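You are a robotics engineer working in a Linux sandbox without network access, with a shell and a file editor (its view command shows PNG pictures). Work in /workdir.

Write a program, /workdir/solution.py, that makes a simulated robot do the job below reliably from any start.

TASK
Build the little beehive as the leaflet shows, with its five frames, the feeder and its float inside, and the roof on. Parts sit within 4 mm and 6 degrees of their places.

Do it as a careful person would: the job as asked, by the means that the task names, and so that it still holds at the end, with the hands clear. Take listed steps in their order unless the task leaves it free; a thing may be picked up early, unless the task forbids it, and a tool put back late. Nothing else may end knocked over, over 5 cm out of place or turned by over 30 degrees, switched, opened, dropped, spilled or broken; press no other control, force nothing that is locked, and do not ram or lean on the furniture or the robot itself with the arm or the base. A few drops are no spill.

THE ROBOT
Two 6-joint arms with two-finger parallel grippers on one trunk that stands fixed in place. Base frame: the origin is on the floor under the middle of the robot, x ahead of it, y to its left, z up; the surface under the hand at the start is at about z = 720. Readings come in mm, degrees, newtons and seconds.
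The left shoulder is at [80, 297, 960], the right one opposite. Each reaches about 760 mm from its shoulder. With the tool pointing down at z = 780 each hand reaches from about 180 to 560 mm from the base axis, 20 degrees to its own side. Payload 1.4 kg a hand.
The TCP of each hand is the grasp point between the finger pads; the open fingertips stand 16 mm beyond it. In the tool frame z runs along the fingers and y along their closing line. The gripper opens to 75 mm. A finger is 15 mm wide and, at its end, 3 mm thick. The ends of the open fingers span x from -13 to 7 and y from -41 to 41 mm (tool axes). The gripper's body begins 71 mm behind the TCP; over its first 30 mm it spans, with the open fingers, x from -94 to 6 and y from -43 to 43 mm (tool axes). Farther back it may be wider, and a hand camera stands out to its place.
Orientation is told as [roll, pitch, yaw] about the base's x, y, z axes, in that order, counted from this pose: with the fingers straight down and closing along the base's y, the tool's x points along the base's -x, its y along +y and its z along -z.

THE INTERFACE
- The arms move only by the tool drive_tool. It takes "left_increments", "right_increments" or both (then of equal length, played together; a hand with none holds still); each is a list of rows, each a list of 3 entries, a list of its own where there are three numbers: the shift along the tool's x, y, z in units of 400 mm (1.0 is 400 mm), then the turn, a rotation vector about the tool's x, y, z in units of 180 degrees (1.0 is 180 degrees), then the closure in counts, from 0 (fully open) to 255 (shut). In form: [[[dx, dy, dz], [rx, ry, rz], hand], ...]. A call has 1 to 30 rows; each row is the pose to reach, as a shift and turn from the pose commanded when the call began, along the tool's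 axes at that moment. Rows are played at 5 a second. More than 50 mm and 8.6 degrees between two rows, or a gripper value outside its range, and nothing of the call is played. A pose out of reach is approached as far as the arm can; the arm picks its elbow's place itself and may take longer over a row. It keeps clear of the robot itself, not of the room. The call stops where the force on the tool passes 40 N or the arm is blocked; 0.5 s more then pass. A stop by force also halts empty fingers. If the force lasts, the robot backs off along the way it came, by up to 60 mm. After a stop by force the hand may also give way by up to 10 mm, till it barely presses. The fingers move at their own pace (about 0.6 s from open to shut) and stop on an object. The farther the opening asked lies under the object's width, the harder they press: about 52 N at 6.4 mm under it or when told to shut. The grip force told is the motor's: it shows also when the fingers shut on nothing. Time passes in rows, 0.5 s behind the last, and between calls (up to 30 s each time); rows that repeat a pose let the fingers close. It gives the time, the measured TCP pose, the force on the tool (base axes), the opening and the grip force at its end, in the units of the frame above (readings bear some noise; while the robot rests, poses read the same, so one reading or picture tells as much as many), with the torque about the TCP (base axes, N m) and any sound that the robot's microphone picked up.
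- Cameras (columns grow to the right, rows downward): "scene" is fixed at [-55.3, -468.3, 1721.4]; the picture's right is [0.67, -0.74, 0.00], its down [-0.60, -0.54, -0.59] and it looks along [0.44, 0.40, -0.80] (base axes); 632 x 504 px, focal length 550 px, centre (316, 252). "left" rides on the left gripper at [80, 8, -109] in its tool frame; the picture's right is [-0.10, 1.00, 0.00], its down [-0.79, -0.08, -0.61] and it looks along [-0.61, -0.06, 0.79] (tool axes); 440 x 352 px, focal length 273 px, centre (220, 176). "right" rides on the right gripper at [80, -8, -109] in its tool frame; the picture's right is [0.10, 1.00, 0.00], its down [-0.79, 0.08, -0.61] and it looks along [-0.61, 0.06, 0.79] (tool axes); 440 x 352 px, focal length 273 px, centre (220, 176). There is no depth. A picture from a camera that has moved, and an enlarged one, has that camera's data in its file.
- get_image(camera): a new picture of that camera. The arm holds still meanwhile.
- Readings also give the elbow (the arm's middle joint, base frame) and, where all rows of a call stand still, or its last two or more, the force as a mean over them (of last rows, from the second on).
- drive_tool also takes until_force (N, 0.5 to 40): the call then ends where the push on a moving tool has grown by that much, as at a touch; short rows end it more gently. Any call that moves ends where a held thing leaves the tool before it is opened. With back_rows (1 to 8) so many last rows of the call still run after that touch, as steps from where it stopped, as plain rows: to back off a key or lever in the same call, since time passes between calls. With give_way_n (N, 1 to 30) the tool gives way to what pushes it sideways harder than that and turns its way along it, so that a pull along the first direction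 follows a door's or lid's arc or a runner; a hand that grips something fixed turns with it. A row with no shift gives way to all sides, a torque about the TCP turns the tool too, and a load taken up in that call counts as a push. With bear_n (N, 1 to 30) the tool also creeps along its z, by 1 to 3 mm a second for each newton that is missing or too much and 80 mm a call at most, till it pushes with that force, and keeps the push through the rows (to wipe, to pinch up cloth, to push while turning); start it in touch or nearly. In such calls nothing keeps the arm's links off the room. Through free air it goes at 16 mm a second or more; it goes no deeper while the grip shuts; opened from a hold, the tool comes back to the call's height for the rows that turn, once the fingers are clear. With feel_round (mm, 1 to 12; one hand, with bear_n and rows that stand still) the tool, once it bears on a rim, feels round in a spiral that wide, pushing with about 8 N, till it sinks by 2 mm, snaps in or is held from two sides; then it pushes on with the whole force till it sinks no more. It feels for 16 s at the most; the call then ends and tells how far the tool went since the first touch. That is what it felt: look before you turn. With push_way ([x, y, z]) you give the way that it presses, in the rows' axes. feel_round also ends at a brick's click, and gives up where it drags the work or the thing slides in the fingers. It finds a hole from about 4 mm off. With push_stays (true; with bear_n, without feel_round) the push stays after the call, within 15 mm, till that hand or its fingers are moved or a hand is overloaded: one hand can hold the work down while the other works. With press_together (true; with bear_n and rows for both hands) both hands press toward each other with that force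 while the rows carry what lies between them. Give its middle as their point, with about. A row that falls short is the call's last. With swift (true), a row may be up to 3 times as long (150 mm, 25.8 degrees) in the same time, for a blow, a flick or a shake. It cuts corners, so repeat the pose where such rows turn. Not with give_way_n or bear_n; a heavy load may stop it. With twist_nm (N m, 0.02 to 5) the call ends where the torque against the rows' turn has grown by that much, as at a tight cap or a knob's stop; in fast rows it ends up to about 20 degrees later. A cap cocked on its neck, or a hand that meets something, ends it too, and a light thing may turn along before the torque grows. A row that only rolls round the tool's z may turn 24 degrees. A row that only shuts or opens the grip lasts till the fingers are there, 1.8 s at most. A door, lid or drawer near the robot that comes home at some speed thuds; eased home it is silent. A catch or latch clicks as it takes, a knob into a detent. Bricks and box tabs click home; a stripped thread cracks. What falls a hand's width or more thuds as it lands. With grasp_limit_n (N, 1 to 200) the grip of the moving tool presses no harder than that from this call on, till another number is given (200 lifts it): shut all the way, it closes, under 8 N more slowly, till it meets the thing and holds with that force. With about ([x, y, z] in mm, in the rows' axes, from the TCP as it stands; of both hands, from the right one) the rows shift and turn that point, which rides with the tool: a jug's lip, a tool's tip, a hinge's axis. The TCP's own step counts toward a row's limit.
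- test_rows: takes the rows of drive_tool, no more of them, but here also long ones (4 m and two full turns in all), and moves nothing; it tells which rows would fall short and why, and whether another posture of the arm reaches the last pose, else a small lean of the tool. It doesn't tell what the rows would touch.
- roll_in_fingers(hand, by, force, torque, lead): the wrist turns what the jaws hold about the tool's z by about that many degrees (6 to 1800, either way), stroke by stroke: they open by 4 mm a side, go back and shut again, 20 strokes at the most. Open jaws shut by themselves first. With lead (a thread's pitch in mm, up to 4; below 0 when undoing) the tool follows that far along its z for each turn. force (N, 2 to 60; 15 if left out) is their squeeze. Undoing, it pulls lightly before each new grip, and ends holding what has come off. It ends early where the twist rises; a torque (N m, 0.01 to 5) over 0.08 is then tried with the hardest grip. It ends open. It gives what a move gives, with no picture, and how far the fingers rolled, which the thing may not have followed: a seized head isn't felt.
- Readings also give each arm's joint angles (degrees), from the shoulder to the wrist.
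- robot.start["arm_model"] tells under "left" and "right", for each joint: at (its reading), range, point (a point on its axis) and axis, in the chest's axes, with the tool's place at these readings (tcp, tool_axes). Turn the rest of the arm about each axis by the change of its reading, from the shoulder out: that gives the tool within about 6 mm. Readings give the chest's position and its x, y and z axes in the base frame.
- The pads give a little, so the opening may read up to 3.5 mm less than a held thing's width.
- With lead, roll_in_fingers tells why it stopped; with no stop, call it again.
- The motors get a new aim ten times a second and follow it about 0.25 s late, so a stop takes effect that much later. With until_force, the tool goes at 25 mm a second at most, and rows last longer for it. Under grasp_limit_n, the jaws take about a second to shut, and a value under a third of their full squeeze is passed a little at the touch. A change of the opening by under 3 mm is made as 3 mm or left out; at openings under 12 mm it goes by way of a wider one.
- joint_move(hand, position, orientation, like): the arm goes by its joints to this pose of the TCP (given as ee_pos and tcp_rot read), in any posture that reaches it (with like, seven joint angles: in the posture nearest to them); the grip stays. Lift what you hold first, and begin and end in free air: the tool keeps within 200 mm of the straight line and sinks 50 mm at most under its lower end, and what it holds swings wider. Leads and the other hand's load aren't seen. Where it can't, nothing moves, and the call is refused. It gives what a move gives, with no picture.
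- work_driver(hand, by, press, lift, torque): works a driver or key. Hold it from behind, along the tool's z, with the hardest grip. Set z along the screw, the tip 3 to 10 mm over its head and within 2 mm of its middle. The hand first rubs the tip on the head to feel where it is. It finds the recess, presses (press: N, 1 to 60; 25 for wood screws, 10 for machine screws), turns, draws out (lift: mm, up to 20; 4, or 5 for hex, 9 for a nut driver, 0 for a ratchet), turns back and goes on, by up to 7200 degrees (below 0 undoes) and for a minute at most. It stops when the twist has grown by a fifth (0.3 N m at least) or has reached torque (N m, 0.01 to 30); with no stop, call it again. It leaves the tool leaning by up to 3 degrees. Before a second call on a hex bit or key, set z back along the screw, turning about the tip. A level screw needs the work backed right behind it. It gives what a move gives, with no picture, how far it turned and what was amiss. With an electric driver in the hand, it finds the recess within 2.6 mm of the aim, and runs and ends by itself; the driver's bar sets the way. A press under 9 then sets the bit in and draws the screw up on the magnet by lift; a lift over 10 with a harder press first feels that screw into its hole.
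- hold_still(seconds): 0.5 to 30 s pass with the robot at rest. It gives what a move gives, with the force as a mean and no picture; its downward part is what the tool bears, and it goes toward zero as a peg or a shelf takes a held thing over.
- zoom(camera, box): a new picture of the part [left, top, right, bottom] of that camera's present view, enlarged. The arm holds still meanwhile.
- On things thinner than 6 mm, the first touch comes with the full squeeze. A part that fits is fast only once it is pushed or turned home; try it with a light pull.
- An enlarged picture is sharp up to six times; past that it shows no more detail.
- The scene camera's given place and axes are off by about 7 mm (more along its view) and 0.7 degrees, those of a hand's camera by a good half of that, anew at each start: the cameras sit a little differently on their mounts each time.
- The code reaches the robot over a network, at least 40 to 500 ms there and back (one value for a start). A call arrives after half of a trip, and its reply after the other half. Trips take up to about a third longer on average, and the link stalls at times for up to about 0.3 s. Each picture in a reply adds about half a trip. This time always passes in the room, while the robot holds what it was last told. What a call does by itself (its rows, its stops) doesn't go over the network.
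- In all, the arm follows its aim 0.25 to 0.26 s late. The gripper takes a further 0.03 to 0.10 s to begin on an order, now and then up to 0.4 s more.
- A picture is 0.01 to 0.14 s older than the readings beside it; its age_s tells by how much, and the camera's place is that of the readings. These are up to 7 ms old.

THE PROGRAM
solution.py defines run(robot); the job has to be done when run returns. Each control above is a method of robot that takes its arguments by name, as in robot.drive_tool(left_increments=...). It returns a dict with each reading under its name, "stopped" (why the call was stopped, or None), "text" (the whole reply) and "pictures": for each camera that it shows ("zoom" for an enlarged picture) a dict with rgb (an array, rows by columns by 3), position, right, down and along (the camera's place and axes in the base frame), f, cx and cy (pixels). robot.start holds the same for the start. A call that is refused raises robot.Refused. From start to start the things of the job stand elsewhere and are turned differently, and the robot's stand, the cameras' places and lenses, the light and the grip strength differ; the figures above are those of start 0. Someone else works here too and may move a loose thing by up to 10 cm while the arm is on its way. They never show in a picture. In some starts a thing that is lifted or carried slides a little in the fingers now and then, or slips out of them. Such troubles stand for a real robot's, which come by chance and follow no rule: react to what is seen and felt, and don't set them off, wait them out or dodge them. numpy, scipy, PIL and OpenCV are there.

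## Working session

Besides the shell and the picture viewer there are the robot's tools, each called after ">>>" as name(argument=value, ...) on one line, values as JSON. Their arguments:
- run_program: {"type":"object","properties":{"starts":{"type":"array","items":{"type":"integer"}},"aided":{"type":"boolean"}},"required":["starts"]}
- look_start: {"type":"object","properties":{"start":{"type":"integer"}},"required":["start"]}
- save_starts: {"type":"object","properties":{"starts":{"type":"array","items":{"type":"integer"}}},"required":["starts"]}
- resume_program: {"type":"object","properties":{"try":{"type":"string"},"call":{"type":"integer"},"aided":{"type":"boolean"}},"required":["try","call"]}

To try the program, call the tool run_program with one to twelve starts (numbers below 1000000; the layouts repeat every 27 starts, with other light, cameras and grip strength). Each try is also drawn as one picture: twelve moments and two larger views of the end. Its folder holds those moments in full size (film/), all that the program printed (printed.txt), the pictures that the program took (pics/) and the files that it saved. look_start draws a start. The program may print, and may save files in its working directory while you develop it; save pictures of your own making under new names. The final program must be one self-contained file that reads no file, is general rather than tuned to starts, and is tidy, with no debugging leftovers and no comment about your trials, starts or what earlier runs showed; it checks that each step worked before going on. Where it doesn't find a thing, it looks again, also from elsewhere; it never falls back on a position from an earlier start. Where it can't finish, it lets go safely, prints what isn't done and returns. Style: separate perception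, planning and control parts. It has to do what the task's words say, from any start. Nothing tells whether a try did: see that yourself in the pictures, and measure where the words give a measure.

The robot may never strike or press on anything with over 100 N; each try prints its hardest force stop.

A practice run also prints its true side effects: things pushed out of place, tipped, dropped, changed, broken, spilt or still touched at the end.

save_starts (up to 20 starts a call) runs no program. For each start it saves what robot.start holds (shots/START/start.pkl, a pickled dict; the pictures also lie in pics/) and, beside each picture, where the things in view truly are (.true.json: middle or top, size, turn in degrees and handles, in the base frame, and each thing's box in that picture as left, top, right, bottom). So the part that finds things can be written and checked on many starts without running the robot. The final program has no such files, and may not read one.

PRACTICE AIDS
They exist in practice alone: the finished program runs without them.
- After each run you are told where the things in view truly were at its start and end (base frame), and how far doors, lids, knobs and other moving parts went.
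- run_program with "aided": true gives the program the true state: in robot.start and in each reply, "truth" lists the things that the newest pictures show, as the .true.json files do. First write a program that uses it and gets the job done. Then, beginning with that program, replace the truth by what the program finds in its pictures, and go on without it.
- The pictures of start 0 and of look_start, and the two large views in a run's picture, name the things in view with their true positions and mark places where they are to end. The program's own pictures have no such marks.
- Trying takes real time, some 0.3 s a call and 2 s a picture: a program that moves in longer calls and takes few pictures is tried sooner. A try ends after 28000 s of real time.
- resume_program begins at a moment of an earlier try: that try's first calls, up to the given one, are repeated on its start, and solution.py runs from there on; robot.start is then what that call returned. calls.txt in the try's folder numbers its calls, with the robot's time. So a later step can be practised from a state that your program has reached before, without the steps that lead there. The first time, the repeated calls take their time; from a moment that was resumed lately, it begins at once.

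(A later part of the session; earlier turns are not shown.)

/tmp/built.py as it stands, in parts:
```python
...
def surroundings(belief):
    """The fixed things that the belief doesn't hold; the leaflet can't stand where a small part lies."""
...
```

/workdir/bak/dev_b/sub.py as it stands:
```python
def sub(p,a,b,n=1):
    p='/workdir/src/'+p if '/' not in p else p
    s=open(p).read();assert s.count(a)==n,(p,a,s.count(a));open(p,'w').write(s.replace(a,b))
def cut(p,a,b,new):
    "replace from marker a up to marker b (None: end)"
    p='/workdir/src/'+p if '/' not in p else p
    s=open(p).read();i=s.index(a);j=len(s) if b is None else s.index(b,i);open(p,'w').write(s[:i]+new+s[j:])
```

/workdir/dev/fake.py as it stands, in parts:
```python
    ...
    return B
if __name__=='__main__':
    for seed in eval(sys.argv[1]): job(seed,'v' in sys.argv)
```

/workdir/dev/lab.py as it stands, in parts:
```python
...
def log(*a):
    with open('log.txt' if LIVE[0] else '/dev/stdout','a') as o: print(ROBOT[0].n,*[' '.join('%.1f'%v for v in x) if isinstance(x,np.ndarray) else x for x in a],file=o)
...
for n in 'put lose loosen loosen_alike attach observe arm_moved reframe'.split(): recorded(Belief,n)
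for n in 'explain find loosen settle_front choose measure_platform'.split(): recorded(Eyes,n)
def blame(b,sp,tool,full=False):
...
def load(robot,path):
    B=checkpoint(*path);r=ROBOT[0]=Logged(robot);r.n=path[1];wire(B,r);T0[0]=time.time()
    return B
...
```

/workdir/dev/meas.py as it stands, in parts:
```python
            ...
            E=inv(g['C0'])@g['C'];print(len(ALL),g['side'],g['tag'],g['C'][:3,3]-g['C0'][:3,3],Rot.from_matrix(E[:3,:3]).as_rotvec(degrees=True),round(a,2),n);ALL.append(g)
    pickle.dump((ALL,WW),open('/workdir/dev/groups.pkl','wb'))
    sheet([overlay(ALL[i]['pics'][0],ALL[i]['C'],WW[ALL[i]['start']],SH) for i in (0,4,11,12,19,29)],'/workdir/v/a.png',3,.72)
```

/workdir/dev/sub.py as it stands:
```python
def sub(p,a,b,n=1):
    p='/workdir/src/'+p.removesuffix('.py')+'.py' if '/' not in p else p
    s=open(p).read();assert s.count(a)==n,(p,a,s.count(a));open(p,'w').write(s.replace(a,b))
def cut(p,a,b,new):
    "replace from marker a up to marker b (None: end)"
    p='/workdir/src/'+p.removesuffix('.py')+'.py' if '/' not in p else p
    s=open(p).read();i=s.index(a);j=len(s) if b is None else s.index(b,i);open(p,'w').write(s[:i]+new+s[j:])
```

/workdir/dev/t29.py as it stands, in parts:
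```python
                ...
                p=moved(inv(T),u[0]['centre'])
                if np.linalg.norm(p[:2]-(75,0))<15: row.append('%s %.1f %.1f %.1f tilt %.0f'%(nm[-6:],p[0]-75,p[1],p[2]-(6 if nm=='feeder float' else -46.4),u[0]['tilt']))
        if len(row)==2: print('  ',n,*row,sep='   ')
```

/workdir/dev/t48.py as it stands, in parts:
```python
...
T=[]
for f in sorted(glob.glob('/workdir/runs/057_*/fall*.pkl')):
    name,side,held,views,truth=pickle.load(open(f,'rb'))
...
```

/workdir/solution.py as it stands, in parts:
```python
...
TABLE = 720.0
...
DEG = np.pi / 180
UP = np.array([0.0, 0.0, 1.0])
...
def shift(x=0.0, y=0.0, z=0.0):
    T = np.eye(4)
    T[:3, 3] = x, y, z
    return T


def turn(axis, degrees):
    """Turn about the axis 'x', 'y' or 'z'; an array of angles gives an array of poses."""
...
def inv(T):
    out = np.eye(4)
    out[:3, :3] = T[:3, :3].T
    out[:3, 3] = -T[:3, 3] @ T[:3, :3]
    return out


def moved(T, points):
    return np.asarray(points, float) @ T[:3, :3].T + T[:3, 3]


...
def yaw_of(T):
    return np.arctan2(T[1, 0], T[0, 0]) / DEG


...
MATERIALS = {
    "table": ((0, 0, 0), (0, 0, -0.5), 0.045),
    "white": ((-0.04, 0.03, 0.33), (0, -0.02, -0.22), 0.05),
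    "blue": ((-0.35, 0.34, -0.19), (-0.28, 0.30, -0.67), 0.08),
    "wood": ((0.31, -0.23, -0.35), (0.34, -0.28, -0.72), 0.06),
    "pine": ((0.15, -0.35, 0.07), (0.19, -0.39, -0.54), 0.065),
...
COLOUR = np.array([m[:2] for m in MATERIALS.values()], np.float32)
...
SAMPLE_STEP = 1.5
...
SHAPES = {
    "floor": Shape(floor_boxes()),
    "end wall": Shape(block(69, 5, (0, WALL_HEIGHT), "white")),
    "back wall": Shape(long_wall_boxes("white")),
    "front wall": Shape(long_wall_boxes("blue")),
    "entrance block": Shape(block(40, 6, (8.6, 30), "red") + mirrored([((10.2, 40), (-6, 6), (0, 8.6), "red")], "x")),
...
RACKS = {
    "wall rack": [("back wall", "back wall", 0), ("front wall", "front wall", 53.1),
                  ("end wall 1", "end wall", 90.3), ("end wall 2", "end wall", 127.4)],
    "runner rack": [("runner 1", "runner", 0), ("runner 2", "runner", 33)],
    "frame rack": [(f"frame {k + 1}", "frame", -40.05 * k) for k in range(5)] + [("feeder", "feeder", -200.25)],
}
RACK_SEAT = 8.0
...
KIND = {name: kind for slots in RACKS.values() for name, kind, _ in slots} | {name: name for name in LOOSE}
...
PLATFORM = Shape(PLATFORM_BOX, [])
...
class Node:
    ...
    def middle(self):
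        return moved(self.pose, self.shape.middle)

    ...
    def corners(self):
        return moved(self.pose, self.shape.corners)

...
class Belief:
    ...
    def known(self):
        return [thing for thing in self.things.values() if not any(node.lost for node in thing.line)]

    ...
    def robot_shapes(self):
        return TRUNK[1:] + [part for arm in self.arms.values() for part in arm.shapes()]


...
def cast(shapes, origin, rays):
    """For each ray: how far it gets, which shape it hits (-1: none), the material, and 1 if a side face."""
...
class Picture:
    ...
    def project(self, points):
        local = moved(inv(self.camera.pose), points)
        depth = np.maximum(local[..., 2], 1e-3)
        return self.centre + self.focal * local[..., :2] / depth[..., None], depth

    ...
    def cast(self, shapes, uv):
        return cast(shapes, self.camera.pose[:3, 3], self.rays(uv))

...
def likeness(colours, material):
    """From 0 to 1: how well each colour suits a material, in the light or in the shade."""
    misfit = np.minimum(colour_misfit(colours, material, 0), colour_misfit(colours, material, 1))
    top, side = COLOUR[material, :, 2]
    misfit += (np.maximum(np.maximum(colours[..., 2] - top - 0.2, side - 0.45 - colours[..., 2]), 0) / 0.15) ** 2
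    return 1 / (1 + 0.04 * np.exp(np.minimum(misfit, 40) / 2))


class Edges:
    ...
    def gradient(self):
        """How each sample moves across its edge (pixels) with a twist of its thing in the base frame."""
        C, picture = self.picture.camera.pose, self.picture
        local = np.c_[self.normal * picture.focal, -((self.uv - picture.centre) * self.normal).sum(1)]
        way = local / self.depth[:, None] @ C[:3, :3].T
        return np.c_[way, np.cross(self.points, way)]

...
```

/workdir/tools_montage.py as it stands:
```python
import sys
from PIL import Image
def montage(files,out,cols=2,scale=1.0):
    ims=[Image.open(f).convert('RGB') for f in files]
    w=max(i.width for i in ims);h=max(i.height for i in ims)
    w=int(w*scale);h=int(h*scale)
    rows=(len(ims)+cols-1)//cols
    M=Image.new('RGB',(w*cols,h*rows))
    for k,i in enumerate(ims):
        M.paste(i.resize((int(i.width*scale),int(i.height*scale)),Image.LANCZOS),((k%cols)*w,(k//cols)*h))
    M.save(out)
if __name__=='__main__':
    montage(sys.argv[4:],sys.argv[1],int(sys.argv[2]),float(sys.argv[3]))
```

View /workdir/v/a.png

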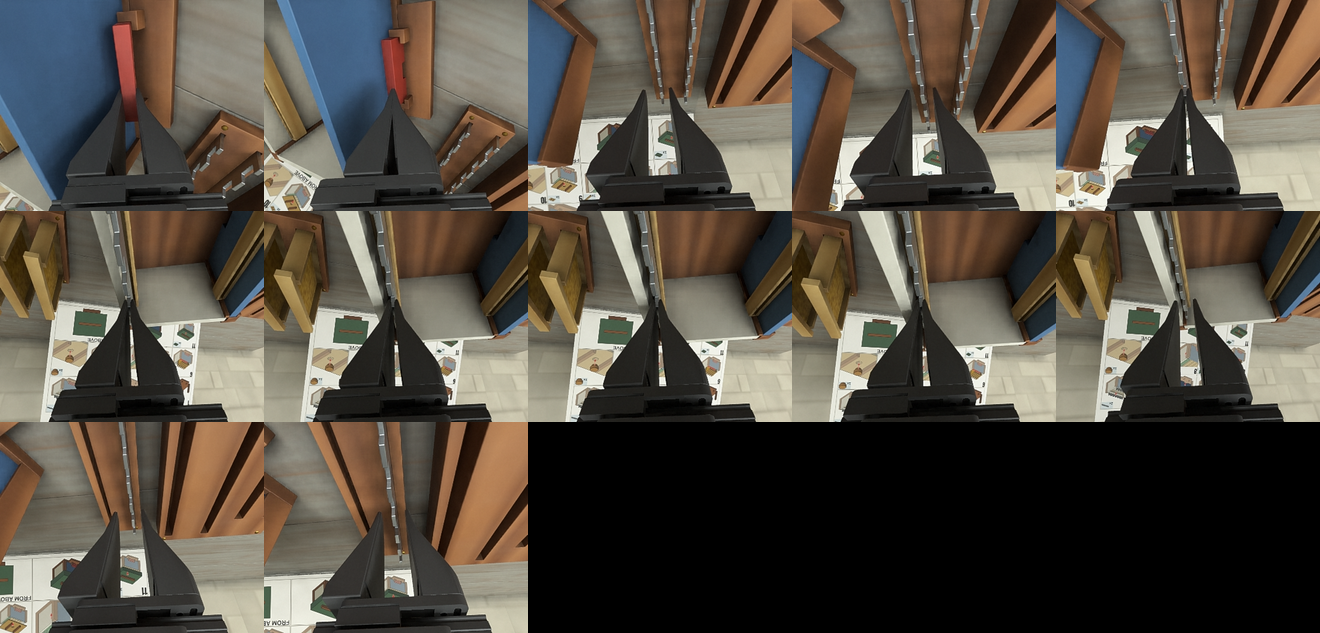

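```bash
cd /workdir; cat dev/build.py; cat dev/sub.py; cat > dev/fs.py <<'E'
"prototype: search for a fallen part"
from lab import *
from types import SimpleNamespace

def posed(poses, points):
    return points @ poses[:, :3, :3].transpose(0, 2, 1) + poses[:, None, :3, 3]

class Aspects:
    """What shows of a shape from each of many sides: samples of its faces with their area, and of its edges with their length."""
    def __init__(self, shape, chance):
        rise, bearing = np.linspace(-1, 1, 300), 2.4 * np.arange(300)
        self.ways = np.c_[np.sqrt(1 - rise ** 2)[:, None] * np.c_[np.cos(bearing), np.sin(bearing)], rise]
        radius = np.linalg.norm(shape.corners[0] - shape.middle)
        aloft, rows = [(shape, shift(0, 0, 5000))], []
        for way in self.ways:
            eye = shape.middle + 600 * way
            rays = chance.uniform(-radius, radius, (3000, 2)) @ linalg.null_space(way[None]).T - 600 * way
            depth, owner, material, _ = cast(aloft, eye + 5000 * UP, rays)
            hits = np.nonzero(owner == 0)[0]
            shown = np.nonzero(cast(aloft, eye + 5000 * UP, shape.points - eye)[0] > 0.998)[0]
            faces, edges = np.resize(hits, 64), shown[np.linspace(0, len(shown) - 1, 64).astype(int)]
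            rows.append((eye + depth[faces, None] * rays[faces], material[faces], len(hits) / 3000 * 4 * radius ** 2,
                         shape.points[edges], shape.along[edges], np.linalg.norm(np.cross(shape.along[shown], way), axis=1).sum() * SAMPLE_STEP))
        self.faces, self.material, self.area, self.edges, self.along, self.length = (np.array(column) for column in zip(*rows))

PAR=dict(e1=.08,e2=.15,base=.4,lam=12.,known=.6)
class Clues:
    """What a picture shows beyond what the known things explain: colours, and edges of each direction."""
    BLURS = (9, 4, 1.5)
    def __init__(self, picture, known, shape, near):
        self.eye, self.focal, self.centre, self.size = picture.camera.pose, picture.focal, picture.centre, picture.size
        pixels = picture.pixels(1)
        depth, owner, material, side = (v.reshape(pixels.shape[:2]) for v in picture.cast(known, pixels.reshape(-1, 2)))
        colours, scale = picture.colours(pixels), picture.focal / picture.project(near)[1]
        nearby = np.ones((1 + 2 * round(2 * scale),) * 2)
        explained = np.max([likeness(colours, m) * cv2.dilate((material == m).astype(np.uint8), nearby) for m in np.unique(material)], axis=0)
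        self.depth = depth
        hue = [np.log((likeness(colours, m) + PAR['e1']) / (explained + PAR['e2'])) for m in range(len(MATERIALS))]
        hue = np.float32(hue)
        drawn = cv2.GaussianBlur(np.float32(COLOUR[material, side] + 0.3 * (owner % 3)[..., None]), (0, 0), 0.7)
        seen, foreseen = self._edges(colours * [1.5, 1.5, 1]), self._edges(drawn)
        lines = np.array([a * (1 - PAR['known'] * cv2.dilate(b, nearby)) for a, b in zip(seen, foreseen)])
        self.hue, self.lines = {}, {}
        for blur in self.BLURS:
            self.hue[blur] = np.array([cv2.GaussianBlur(h, (0, 0), 0.5 * blur * scale) for h in hue])
            wide = np.ones((1 + 2 * round(0.5 * blur * scale),) * 2)
            soft = np.array([cv2.GaussianBlur(cv2.dilate(l, wide), (0, 0), 0.6 * blur * scale) for l in lines])
            self.lines[blur] = soft - PAR['base']
        self.raw=hue,lines
    @staticmethod
    def _edges(colours):
        down, right = np.gradient(np.float32(colours), axis=(0, 1))
        slopes = np.array([np.linalg.norm(np.cos(a) * down - np.sin(a) * right, axis=2) for a in np.arange(8) * np.pi / 8])
        return np.float32(np.clip((slopes - 2 * np.roll(slopes, 4, axis=0)) / 0.05, 0, 1))
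    def _pixels(self, points):
        uv = self.centre + self.focal * points[..., :2] / np.maximum(points[..., 2:], 1)
        u, v = np.moveaxis(np.clip(uv, 0, self.size - 1).astype(int), -1, 0)
        return uv, u, v, ((uv > 0) & (uv < self.size)).all(-1) & (points[..., 2] < self.depth[v, u] + 5)
    def support(self, aspects, middle, poses, blur, every):
        poses = inv(self.eye) @ poses
        k = (np.einsum("nij,ni->nj", poses[:, :3, :3], -posed(poses, middle[None])[:, 0]) @ aspects.ways.T).argmax(1)
        _, u, v, shown = self._pixels(posed(poses, aspects.faces[k, ::every]))
        score = aspects.area[k] * (self.hue[blur][aspects.material[k, ::every], v, u] * shown).mean(1)
        uv, u, v, shown = self._pixels(posed(poses, aspects.edges[k, ::every]))
        du, dv = np.moveaxis(self._pixels(posed(poses, (aspects.edges + aspects.along)[k, ::every]))[0] - uv, -1, 0)
        return score + PAR['lam'] * aspects.length[k] * (self.lines[blur][np.round(np.arctan2(dv, du) * 8 / np.pi).astype(int) % 8, v, u] * shown).mean(1)

class Tumble:
    def __init__(self, belief, thing, held):
        self.shape, self.held, self.chance = thing.shape, held, np.random.default_rng(0)
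        self.aspects, self.near = Aspects(thing.shape, self.chance), moved(held, thing.shape.middle)
        self.rim = thing.shape.points[::len(thing.shape.points) // 80]
        grid = np.stack(np.meshgrid(*[np.arange(-400, 400, 2.0)] * 2, [-1e6], indexing="ij"), -1).reshape(-1, 3) / 1e6
        things = [other for other in belief.known() if other.shape is not PLATFORM]
        depth, owner, _, _ = cast([(other.shape, other.pose) for other in things], self.near + 1e6 * UP, grid)
        top = np.maximum(self.near[2] + 1e6 - depth, TABLE)
        slotted = np.array([other.name in RACKS for other in things] + [False])[owner]
        self.lowest = cv2.erode(np.where(slotted, TABLE + RACK_SEAT, top).reshape(400, 400), np.ones((3, 3)))
        self.highest = cv2.dilate(top.reshape(400, 400), np.ones((3, 3)))
    def _rested(self, poses):
        points = posed(poses, self.rim)
        i, j = np.moveaxis(np.clip((points - self.near)[..., :2] / 2 + 200.5, 0, 399).astype(int), -1, 0)
        poses[:, 2, 3] += np.clip(0, *((ground[i, j] - points[..., 2]).max(1) for ground in (self.lowest, self.highest)))
        return poses
    def _seeds(self, count):
        uniform, normal = (functools.partial(draw, size=count) for draw in (self.chance.uniform, self.chance.normal))
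        flat, wild = uniform() < 0.3, uniform() < 0.15
        roll = np.where(flat, 90 * np.sign(normal()), np.where(wild, uniform(-180, 180), normal(0, 45)))
        poses = turn("z", yaw_of(self.held) + normal(0, 20 + 70 * (flat | wild))) @ turn("y", ~flat * normal(0, 8 + 50 * wild)) @ turn("x", roll)
        poses[:, :3, 3] = self.near - poses[:, :3, :3] @ self.shape.middle + np.c_[normal(0, 55), normal(0, 55), normal(100, 200)]
        return self._rested(poses)
    def _shaken(self, poses, size):
        count = len(poses)
        amounts = size * self.chance.normal(size=(6, count)) * (self.chance.uniform(size=(6, count)) < 0.5)
        pivots = posed(poses, (self.shape.middle + self.chance.uniform(-0.5, 0.5, (count, 1, 3)) * np.ptp(self.shape.bounds, axis=0)))[:, 0]
        change = turn("z", amounts[3]) @ turn("y", amounts[4]) @ turn("x", amounts[5])
        change[:, :3, 3] = pivots - (change[:, :3, :3] @ pivots[..., None])[..., 0] + amounts[:3].T
        return self._rested(change @ poses)
    def score(self,clues,poses,blur,every=1):
        return sum(clue.support(self.aspects, self.shape.middle, poses, blur, every) for clue in clues)
    def search(self, clues):
        poses = np.concatenate([self._seeds(10000) for _ in range(6)])
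        scores = np.concatenate([self.score(clues,part,9,2) for part in np.split(poses,12)])
        for blur, kept, rounds, tries in ((9,2000,6,2),(9, 400, 15, 6), (4, 150, 25, 10), (1.5, 30, 40, 20)):
            poses = poses[np.argsort(-scores)[:kept]]
            for _ in range(rounds):
                trials = np.stack([poses] + [self._shaken(poses, blur * self.chance.uniform(0.2, 1.5)) for _ in range(tries)])
                scores = self.score(clues,trials.reshape(-1, 4, 4), blur,1+(kept>1000)).reshape(tries + 1, -1)
                poses, scores = trials[scores.argmax(0), np.arange(kept)], scores.max(0)
        order=np.argsort(-scores)
        return poses[order], scores[order]

FIX={'301.2':(456,-40,775),'302.2':(443,-280,797),'304.1':(457,388,770),'304.2':(505,-190,775),'306.1':(486,622,733),'308.2':(505,-170,775)}
def scene(key):
    s,k=key.split('.');name,side,held,views,truth=pickle.load(open(f'/workdir/runs/057_start{s}/fall{k}.pkl','rb'))
    V=[pickle.loads(v) for v in views]
    for B,P in V:
        for t in B.belief.things.values(): t.shape=PLATFORM if t.name=='platform' else SHAPES[KIND.get(t.name,t.name)]
    true=FIX.get(key) or (truth and truth[0]['centre']) or None
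    return name,held,V,true,truth
def draw(P,eye,shape,pose,sc=1):
    im=np.ascontiguousarray(P.rgb).copy()
    pts=moved(pose,shape.points);pts=pts[cast([(shape,pose)],eye[:3,3],pts-eye[:3,3])[0]>.997][::2]
    for u,v in P.project(pts)[0]: cv2.circle(im,(int(u),int(v)),0,(255,0,255),-1)
    c=P.project(moved(pose,shape.middle))[0];r=int(100*P.focal/P.project(moved(pose,shape.middle))[1])
    return cv2.resize(cv2.getRectSubPix(im,(2*r,2*r),tuple(map(float,c))),(200,200))
if __name__=='__main__':
    LIVE[0]=False
    keys=sys.argv[2:] or [f.split('start')[1][:3]+'.'+f[-5] for f in sorted(glob.glob('/workdir/runs/057_*/fall*.pkl'))][int(sys.argv[1])::2]
    for key in keys:
        t0=time.time();name,held,V,true,truth=scene(key)
        if not V: continue
        B=V[-1][0];thing=B.things[name];T=Tumble(B.belief,thing,held);near=np.r_[T.near[:2],TABLE+40]
        pics=[(b,P[0]) for b,P in V]+[(V[0][0],V[0][1][1])]
        clues=[Clues(p,[(t.shape,t.pose) for t in b.belief.known()]+b.belief.robot_shapes(),thing.shape,near) for b,p in pics]
        t1=time.time();poses,scores=T.search(clues);m=posed(poses,thing.shape.middle[None])[:,0]
        print(key,name,len(V),'score %.0f'%scores[0],'agree',(np.linalg.norm(m-m[0],axis=1)<5).sum(),m[0].round(),'tilt %.0f'%(np.arccos(poses[0,2,2])/DEG),'true',true,truth and truth[0]['tilt'],'err %.1f'%np.linalg.norm(m[0]-true) if true else '','t %.0f+%.0f'%(t1-t0,time.time()-t1),flush=True)
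        im=np.hstack([draw(p,c.eye,thing.shape,poses[0]) for (b,p),c in zip(pics,clues)]+[np.zeros((200,200,3),np.uint8)]*(4-len(pics)))[...,::-1].copy();cv2.putText(im,key+' '+name,(3,14),0,.5,(0,0,255),2)
        cv2.imwrite(f'/workdir/v/fs_{key}.png',im);pickle.dump(poses[0],open(f'/workdir/v/fs_{key}.pkl','wb'))
E
cd dev; export OMP_NUM_THREADS=1; (python3 fs.py 0 > /tmp/a0 2>&1 & python3 fs.py 1 > /tmp/a1 2>&1; wait); sort /tmp/a0 /tmp/a1
```

```text
"build.py [out]: joins the modules into one self-contained file"
import glob,re,sys,ast
out=sys.argv[1] if sys.argv[1:] else '/workdir/solution.py';parts=[]
for f in sorted(glob.glob('/workdir/src/m*.py')):
    L=[l for l in open(f).read().split('\n') if not re.match(r'from m\w+ import \*|\s+log\(',l)]
    parts.append('\n'.join(L).strip('\n'))
s='\n\n\n'.join(parts)+'\n';open(out,'w').write(s);tree=ast.parse(s)
defs={n.name for n in ast.walk(tree) if isinstance(n,(ast.FunctionDef,ast.ClassDef))}|{t.id for n in tree.body if isinstance(n,ast.Assign) for a in n.targets for t in ast.walk(a) if isinstance(t,ast.Name)}
print(s.count('\n'),'lines; unused:',[d for d in defs if len(re.findall(r'\b%s\b'%d,s))<2 and not d.startswith('__') and d!='run'],'; long:',sum(len(l)>150 for l in s.split('\n')), '; log/tw:',re.findall(r'[^.\w](?:log|tw)\(',s))
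def sub(p,a,b,n=1):
    p='/workdir/src/'+p.removesuffix('.py')+'.py' if '/' not in p else p
    s=open(p).read();assert s.count(a)==n,(p,a,s.count(a));open(p,'w').write(s.replace(a,b))
def cut(p,a,b,new):
    "replace from marker a up to marker b (None: end)"
    p='/workdir/src/'+p.removesuffix('.py')+'.py' if '/' not in p else p
    s=open(p).read();i=s.index(a);j=len(s) if b is None else s.index(b,i);open(p,'w').write(s[:i]+new+s[j:])
300.0 runner 1 3 score 18540 agree 1 [645. 280. 758.] tilt 128 true [429.0, 293.0, 722.0] 90 err 219.7 t 5+10
300.1 end wall 1 3 score 26423 agree 14 [424. 475. 813.] tilt 4 true [427.0, 477.0, 813.0] 0 err 3.6 t 4+10
300.2 feeder 3 score 69561 agree 30 [ 389. -256.  746.] tilt 74 true [393.0, -255.0, 745.0] 71 err 4.2 t 4+9
301.1 end wall 2 3 score 53372 agree 30 [384. 587. 750.] tilt 76 true [382.0, 587.0, 750.0] 105 err 2.0 t 4+10
301.2 frame 1 3 score 8687 agree 17 [457. -39. 778.] tilt 16 true (456, -40, 775) 11 err 3.8 t 4+10
302.0 runner 1 3 score 18535 agree 30 [314. 126. 751.] tilt 2 true [322.0, 124.0, 750.0] 0 err 7.9 t 5+10
302.1 back wall 3 score 83850 agree 6 [350. 187. 755.] tilt 103 true [352.0, 183.0, 765.0] 62 err 10.8 t 5+10
302.2 frame 3 3 score 21129 agree 13 [ 434. -275.  800.] tilt 52 true (443, -280, 797) 0 err 10.4 t 4+9
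303.1 front wall 3 score 118288 agree 23 [443. 354. 746.] tilt 116 true [444.0, 353.0, 746.0] 119 err 1.8 t 5+11
303.2 feeder 3 score 93489 agree 30 [ 327. -215.  744.] tilt 78 true [330.0, -215.0, 743.0] 75 err 3.1 t 4+10
304.0 runner 1 3 score 18214 agree 30 [464. 118. 724.] tilt 97 true [468.0, 113.0, 722.0] 90 err 6.8 t 5+10
304.1 end wall 2 3 score 49758 agree 30 [453. 393. 772.] tilt 39 true (457, 388, 770) 3 err 6.8 t 4+10
304.2 frame 1 3 score 17198 agree 30 [ 500. -184.  779.] tilt 17 true (505, -190, 775) 11 err 8.6 t 5+10
305.1 end wall 1 3 score 40100 agree 30 [396. 370. 814.] tilt 179 true [400.0, 372.0, 814.0] 0 err 4.8 t 4+10
305.2 frame 3 3 score 28061 agree 30 [ 405. -194.  786.] tilt 3 true [409.0, -192.0, 784.0] 0 err 5.2 t 5+10
306.0 runner 1 3 score 14566 agree 30 [466. 293. 735.] tilt 58 true [472.0, 298.0, 734.0] 63 err 7.9 t 4+10
306.1 end wall 2 3 score 23514 agree 29 [477. 619. 736.] tilt 91 true (486, 622, 733) 0 err 9.7 t 4+11
306.2 feeder 3 score 56059 agree 28 [ 494. -212.  789.] tilt 21 true [502.0, -205.0, 779.0] 25 err 13.9 t 4+11
307.1 back wall 3 score 32976 agree 24 [441. 212. 750.] tilt 65 true [445.0, 206.0, 748.0] 116 err 7.2 t 5+11
307.2 frame 1 3 score 44481 agree 30 [516. -79. 783.] tilt 26 true [517.0, -84.0, 783.0] 26 err 4.7 t 5+10
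308.0 runner 1 3 score 13092 agree 30 [447. 236. 722.] tilt 90 true [445.0, 236.0, 722.0] 90 err 1.7 t 5+10
308.1 front wall 3 score 101478 agree 30 [458. 373. 815.] tilt 7 true [454.0, 372.0, 813.0] 6 err 4.6 t 4+10
308.2 frame 3 3 score 10788 agree 1 [ 510. -180.  777.] tilt 55 true (505, -170, 775) 11 err 10.9 t 5+10
309.1 end wall 2 3 score 45149 agree 30 [375. 529. 814.] tilt 1 true [378.0, 528.0, 814.0] 0 err 3.2 t 4+10
309.2 feeder 3 score 82422 agree 30 [ 458. -295.  759.] tilt 57 true [461.0, -296.0, 760.0] 56 err 3.7 t 4+10
```

```bash
cd /workdir; python3 tools_montage.py v/a.png 2 0.9 $(ls v/fs_30[0-4]*.png)
```

```text
(no output)
```

View /workdir/v/a.png

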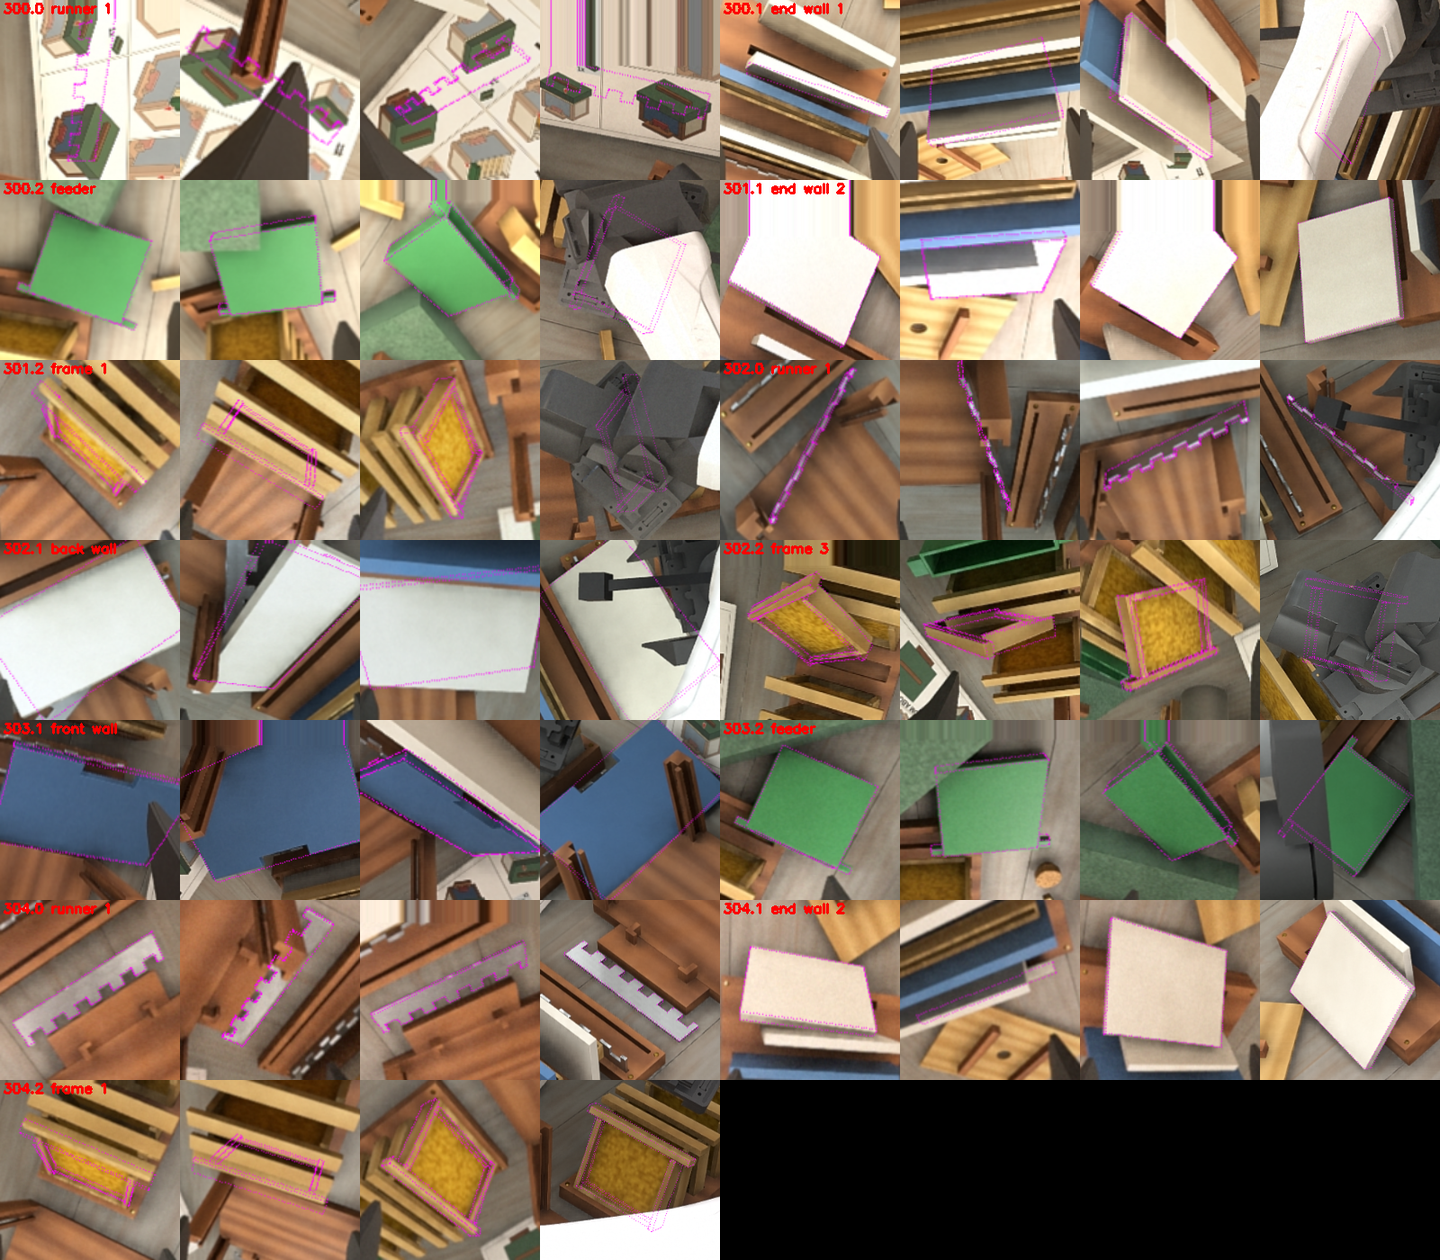

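```bash
cd /workdir; python3 - <<'E'
import sys;sys.path.insert(0,'/workdir/dev')
from sub import *
p='/workdir/dev/fs.py'
cut(p,"    def search(self, clues):","FIX=",'''    def _distinct(self, poses, scores, count, apart):
        poses, chosen = poses[np.argsort(-scores)], []
        marks = posed(poses, self.shape.corners[[0, 3, 5]]).reshape(len(poses), -1)
        while len(poses) and len(chosen) < count:
            chosen.append(poses[0])
            others = np.abs(marks - marks[0]).max(1) > apart
            poses, marks = poses[others], marks[others]
        return np.array(chosen)
    def _climb(self, clues, poses, blur, rounds, tries):
        for _ in range(rounds):
            trials = np.stack([poses] + [self._shaken(poses, blur * self.chance.uniform(0.2, 1.5)) for _ in range(tries)])
            scores = self.score(clues,trials.reshape(-1, 4, 4), blur,1+(len(poses)>1000)).reshape(tries + 1, -1)
            poses, scores = trials[scores.argmax(0), np.arange(len(poses))], scores.max(0)
        return poses, scores
    def search(self, clues):
        poses = np.concatenate([self._seeds(10000) for _ in range(6)])
        scores = np.concatenate([self.score(clues,part,9,2) for part in np.split(poses,12)])
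        found = self._climb(clues, poses[np.argsort(-scores)[:2000]], 9, 8, 2)
        found = self._climb(clues, self._distinct(*found, 300, 12), 9, 12, 6)
        found = self._climb(clues, self._distinct(*found, 120, 10), 4, 20, 10)
        flips = shift(*self.shape.middle) @ (turn("z", [0, 180])[:, None] @ turn("y", [0, 90, 180, 270])).reshape(-1, 4, 4) @ shift(*-self.shape.middle)
        found = self._climb(clues, self._rested((self._distinct(*found, 12, 15)[:, None] @ flips).reshape(-1, 4, 4)), 4, 30, 10)
        poses, scores = self._climb(clues, self._distinct(*found, 25, 4), 1.5, 50, 20)
        order=np.argsort(-scores)
        return poses[order], scores[order]

''')
sub(p,"+b.belief.robot_shapes(),thing","+b.belief.robot_shapes()+surroundings(b.belief)[1:],thing")
sub(p,"pics=[(b,P[0]) for b,P in V]+[(V[0][0],V[0][1][1])]","pics=[(b,P[0]) for b,P in V]+[min(((b,P[1]) for b,P in V),key=lambda x:(x[1].cast(x[0].belief.robot_shapes(),x[1].pixels(10).reshape(-1,2))[1]>=0).mean())]")
E
cd dev; export OMP_NUM_THREADS=1; (python3 fs.py 0 > /tmp/a0 2>&1 & python3 fs.py 1 > /tmp/a1 2>&1; wait); sort /tmp/a0 /tmp/a1; cd ..; python3 tools_montage.py v/a.png 2 0.9 v/fs_300.0.png v/fs_302.[12].png v/fs_304.1.png v/fs_30[5-8]*.png
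```

```text
300.0 runner 1 3 score 14566 agree 4 [560. 255. 839.] tilt 122 true [429.0, 293.0, 722.0] 90 err 179.9 t 5+11
300.1 end wall 1 3 score 36232 agree 16 [423. 478. 815.] tilt 1 true [427.0, 477.0, 813.0] 0 err 3.9 t 4+10
300.2 feeder 3 score 95257 agree 23 [ 389. -255.  746.] tilt 71 true [393.0, -255.0, 745.0] 71 err 4.4 t 5+11
301.1 end wall 2 3 score 53332 agree 18 [383. 587. 750.] tilt 75 true [382.0, 587.0, 750.0] 105 err 1.5 t 4+11
301.2 frame 1 3 score 15257 agree 12 [450. -37. 786.] tilt 159 true (456, -40, 775) 11 err 13.1 t 5+11
302.0 runner 1 3 score 18249 agree 14 [315. 126. 751.] tilt 2 true [322.0, 124.0, 750.0] 0 err 7.8 t 5+11
302.1 back wall 3 score 83059 agree 4 [350. 183. 751.] tilt 103 true [352.0, 183.0, 765.0] 62 err 14.1 t 6+12
302.2 frame 3 3 score 30302 agree 19 [ 434. -274.  800.] tilt 53 true (443, -280, 797) 0 err 11.3 t 5+11
303.1 front wall 3 score 108300 agree 7 [442. 357. 751.] tilt 116 true [444.0, 353.0, 746.0] 119 err 6.4 t 5+11
303.2 feeder 3 score 94309 agree 20 [ 328. -216.  745.] tilt 79 true [330.0, -215.0, 743.0] 75 err 2.8 t 5+11
304.0 runner 1 3 score 18229 agree 7 [464. 118. 724.] tilt 97 true [468.0, 113.0, 722.0] 90 err 6.8 t 5+12
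304.1 end wall 2 3 score 52234 agree 14 [453. 393. 770.] tilt 41 true (457, 388, 770) 3 err 6.4 t 4+14
304.2 frame 1 3 score 17048 agree 19 [ 498. -181.  780.] tilt 159 true (505, -190, 775) 11 err 12.7 t 5+11
305.1 end wall 1 3 score 40456 agree 9 [395. 371. 814.] tilt 179 true [400.0, 372.0, 814.0] 0 err 5.1 t 5+12
305.2 frame 3 3 score 32957 agree 11 [ 404. -191.  786.] tilt 6 true [409.0, -192.0, 784.0] 0 err 5.9 t 5+10
306.0 runner 1 3 score 14178 agree 10 [466. 294. 733.] tilt 53 true [472.0, 298.0, 734.0] 63 err 7.4 t 5+11
306.1 end wall 2 3 score 24428 agree 16 [477. 618. 737.] tilt 90 true (486, 622, 733) 0 err 10.0 t 4+10
306.2 feeder 3 score 58409 agree 19 [ 494. -213.  785.] tilt 20 true [502.0, -205.0, 779.0] 25 err 12.6 t 4+10
307.1 back wall 3 score 32823 agree 10 [441. 212. 749.] tilt 67 true [445.0, 206.0, 748.0] 116 err 7.3 t 5+11
307.2 frame 1 3 score 44462 agree 12 [516. -79. 782.] tilt 28 true [517.0, -84.0, 783.0] 26 err 5.2 t 4+10
308.0 runner 1 3 score 12694 agree 4 [446. 237. 724.] tilt 96 true [445.0, 236.0, 722.0] 90 err 2.1 t 4+10
308.1 front wall 3 score 102172 agree 7 [458. 374. 815.] tilt 7 true [454.0, 372.0, 813.0] 6 err 4.5 t 4+10
308.2 frame 3 3 score 11519 agree 1 [ 510. -179.  773.] tilt 56 true (505, -170, 775) 11 err 10.5 t 4+10
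309.1 end wall 2 3 score 44973 agree 15 [375. 529. 813.] tilt 1 true [378.0, 528.0, 814.0] 0 err 3.6 t 4+10
309.2 feeder 3 score 82305 agree 16 [ 458. -295.  759.] tilt 57 true [461.0, -296.0, 760.0] 56 err 3.6 t 4+9
```

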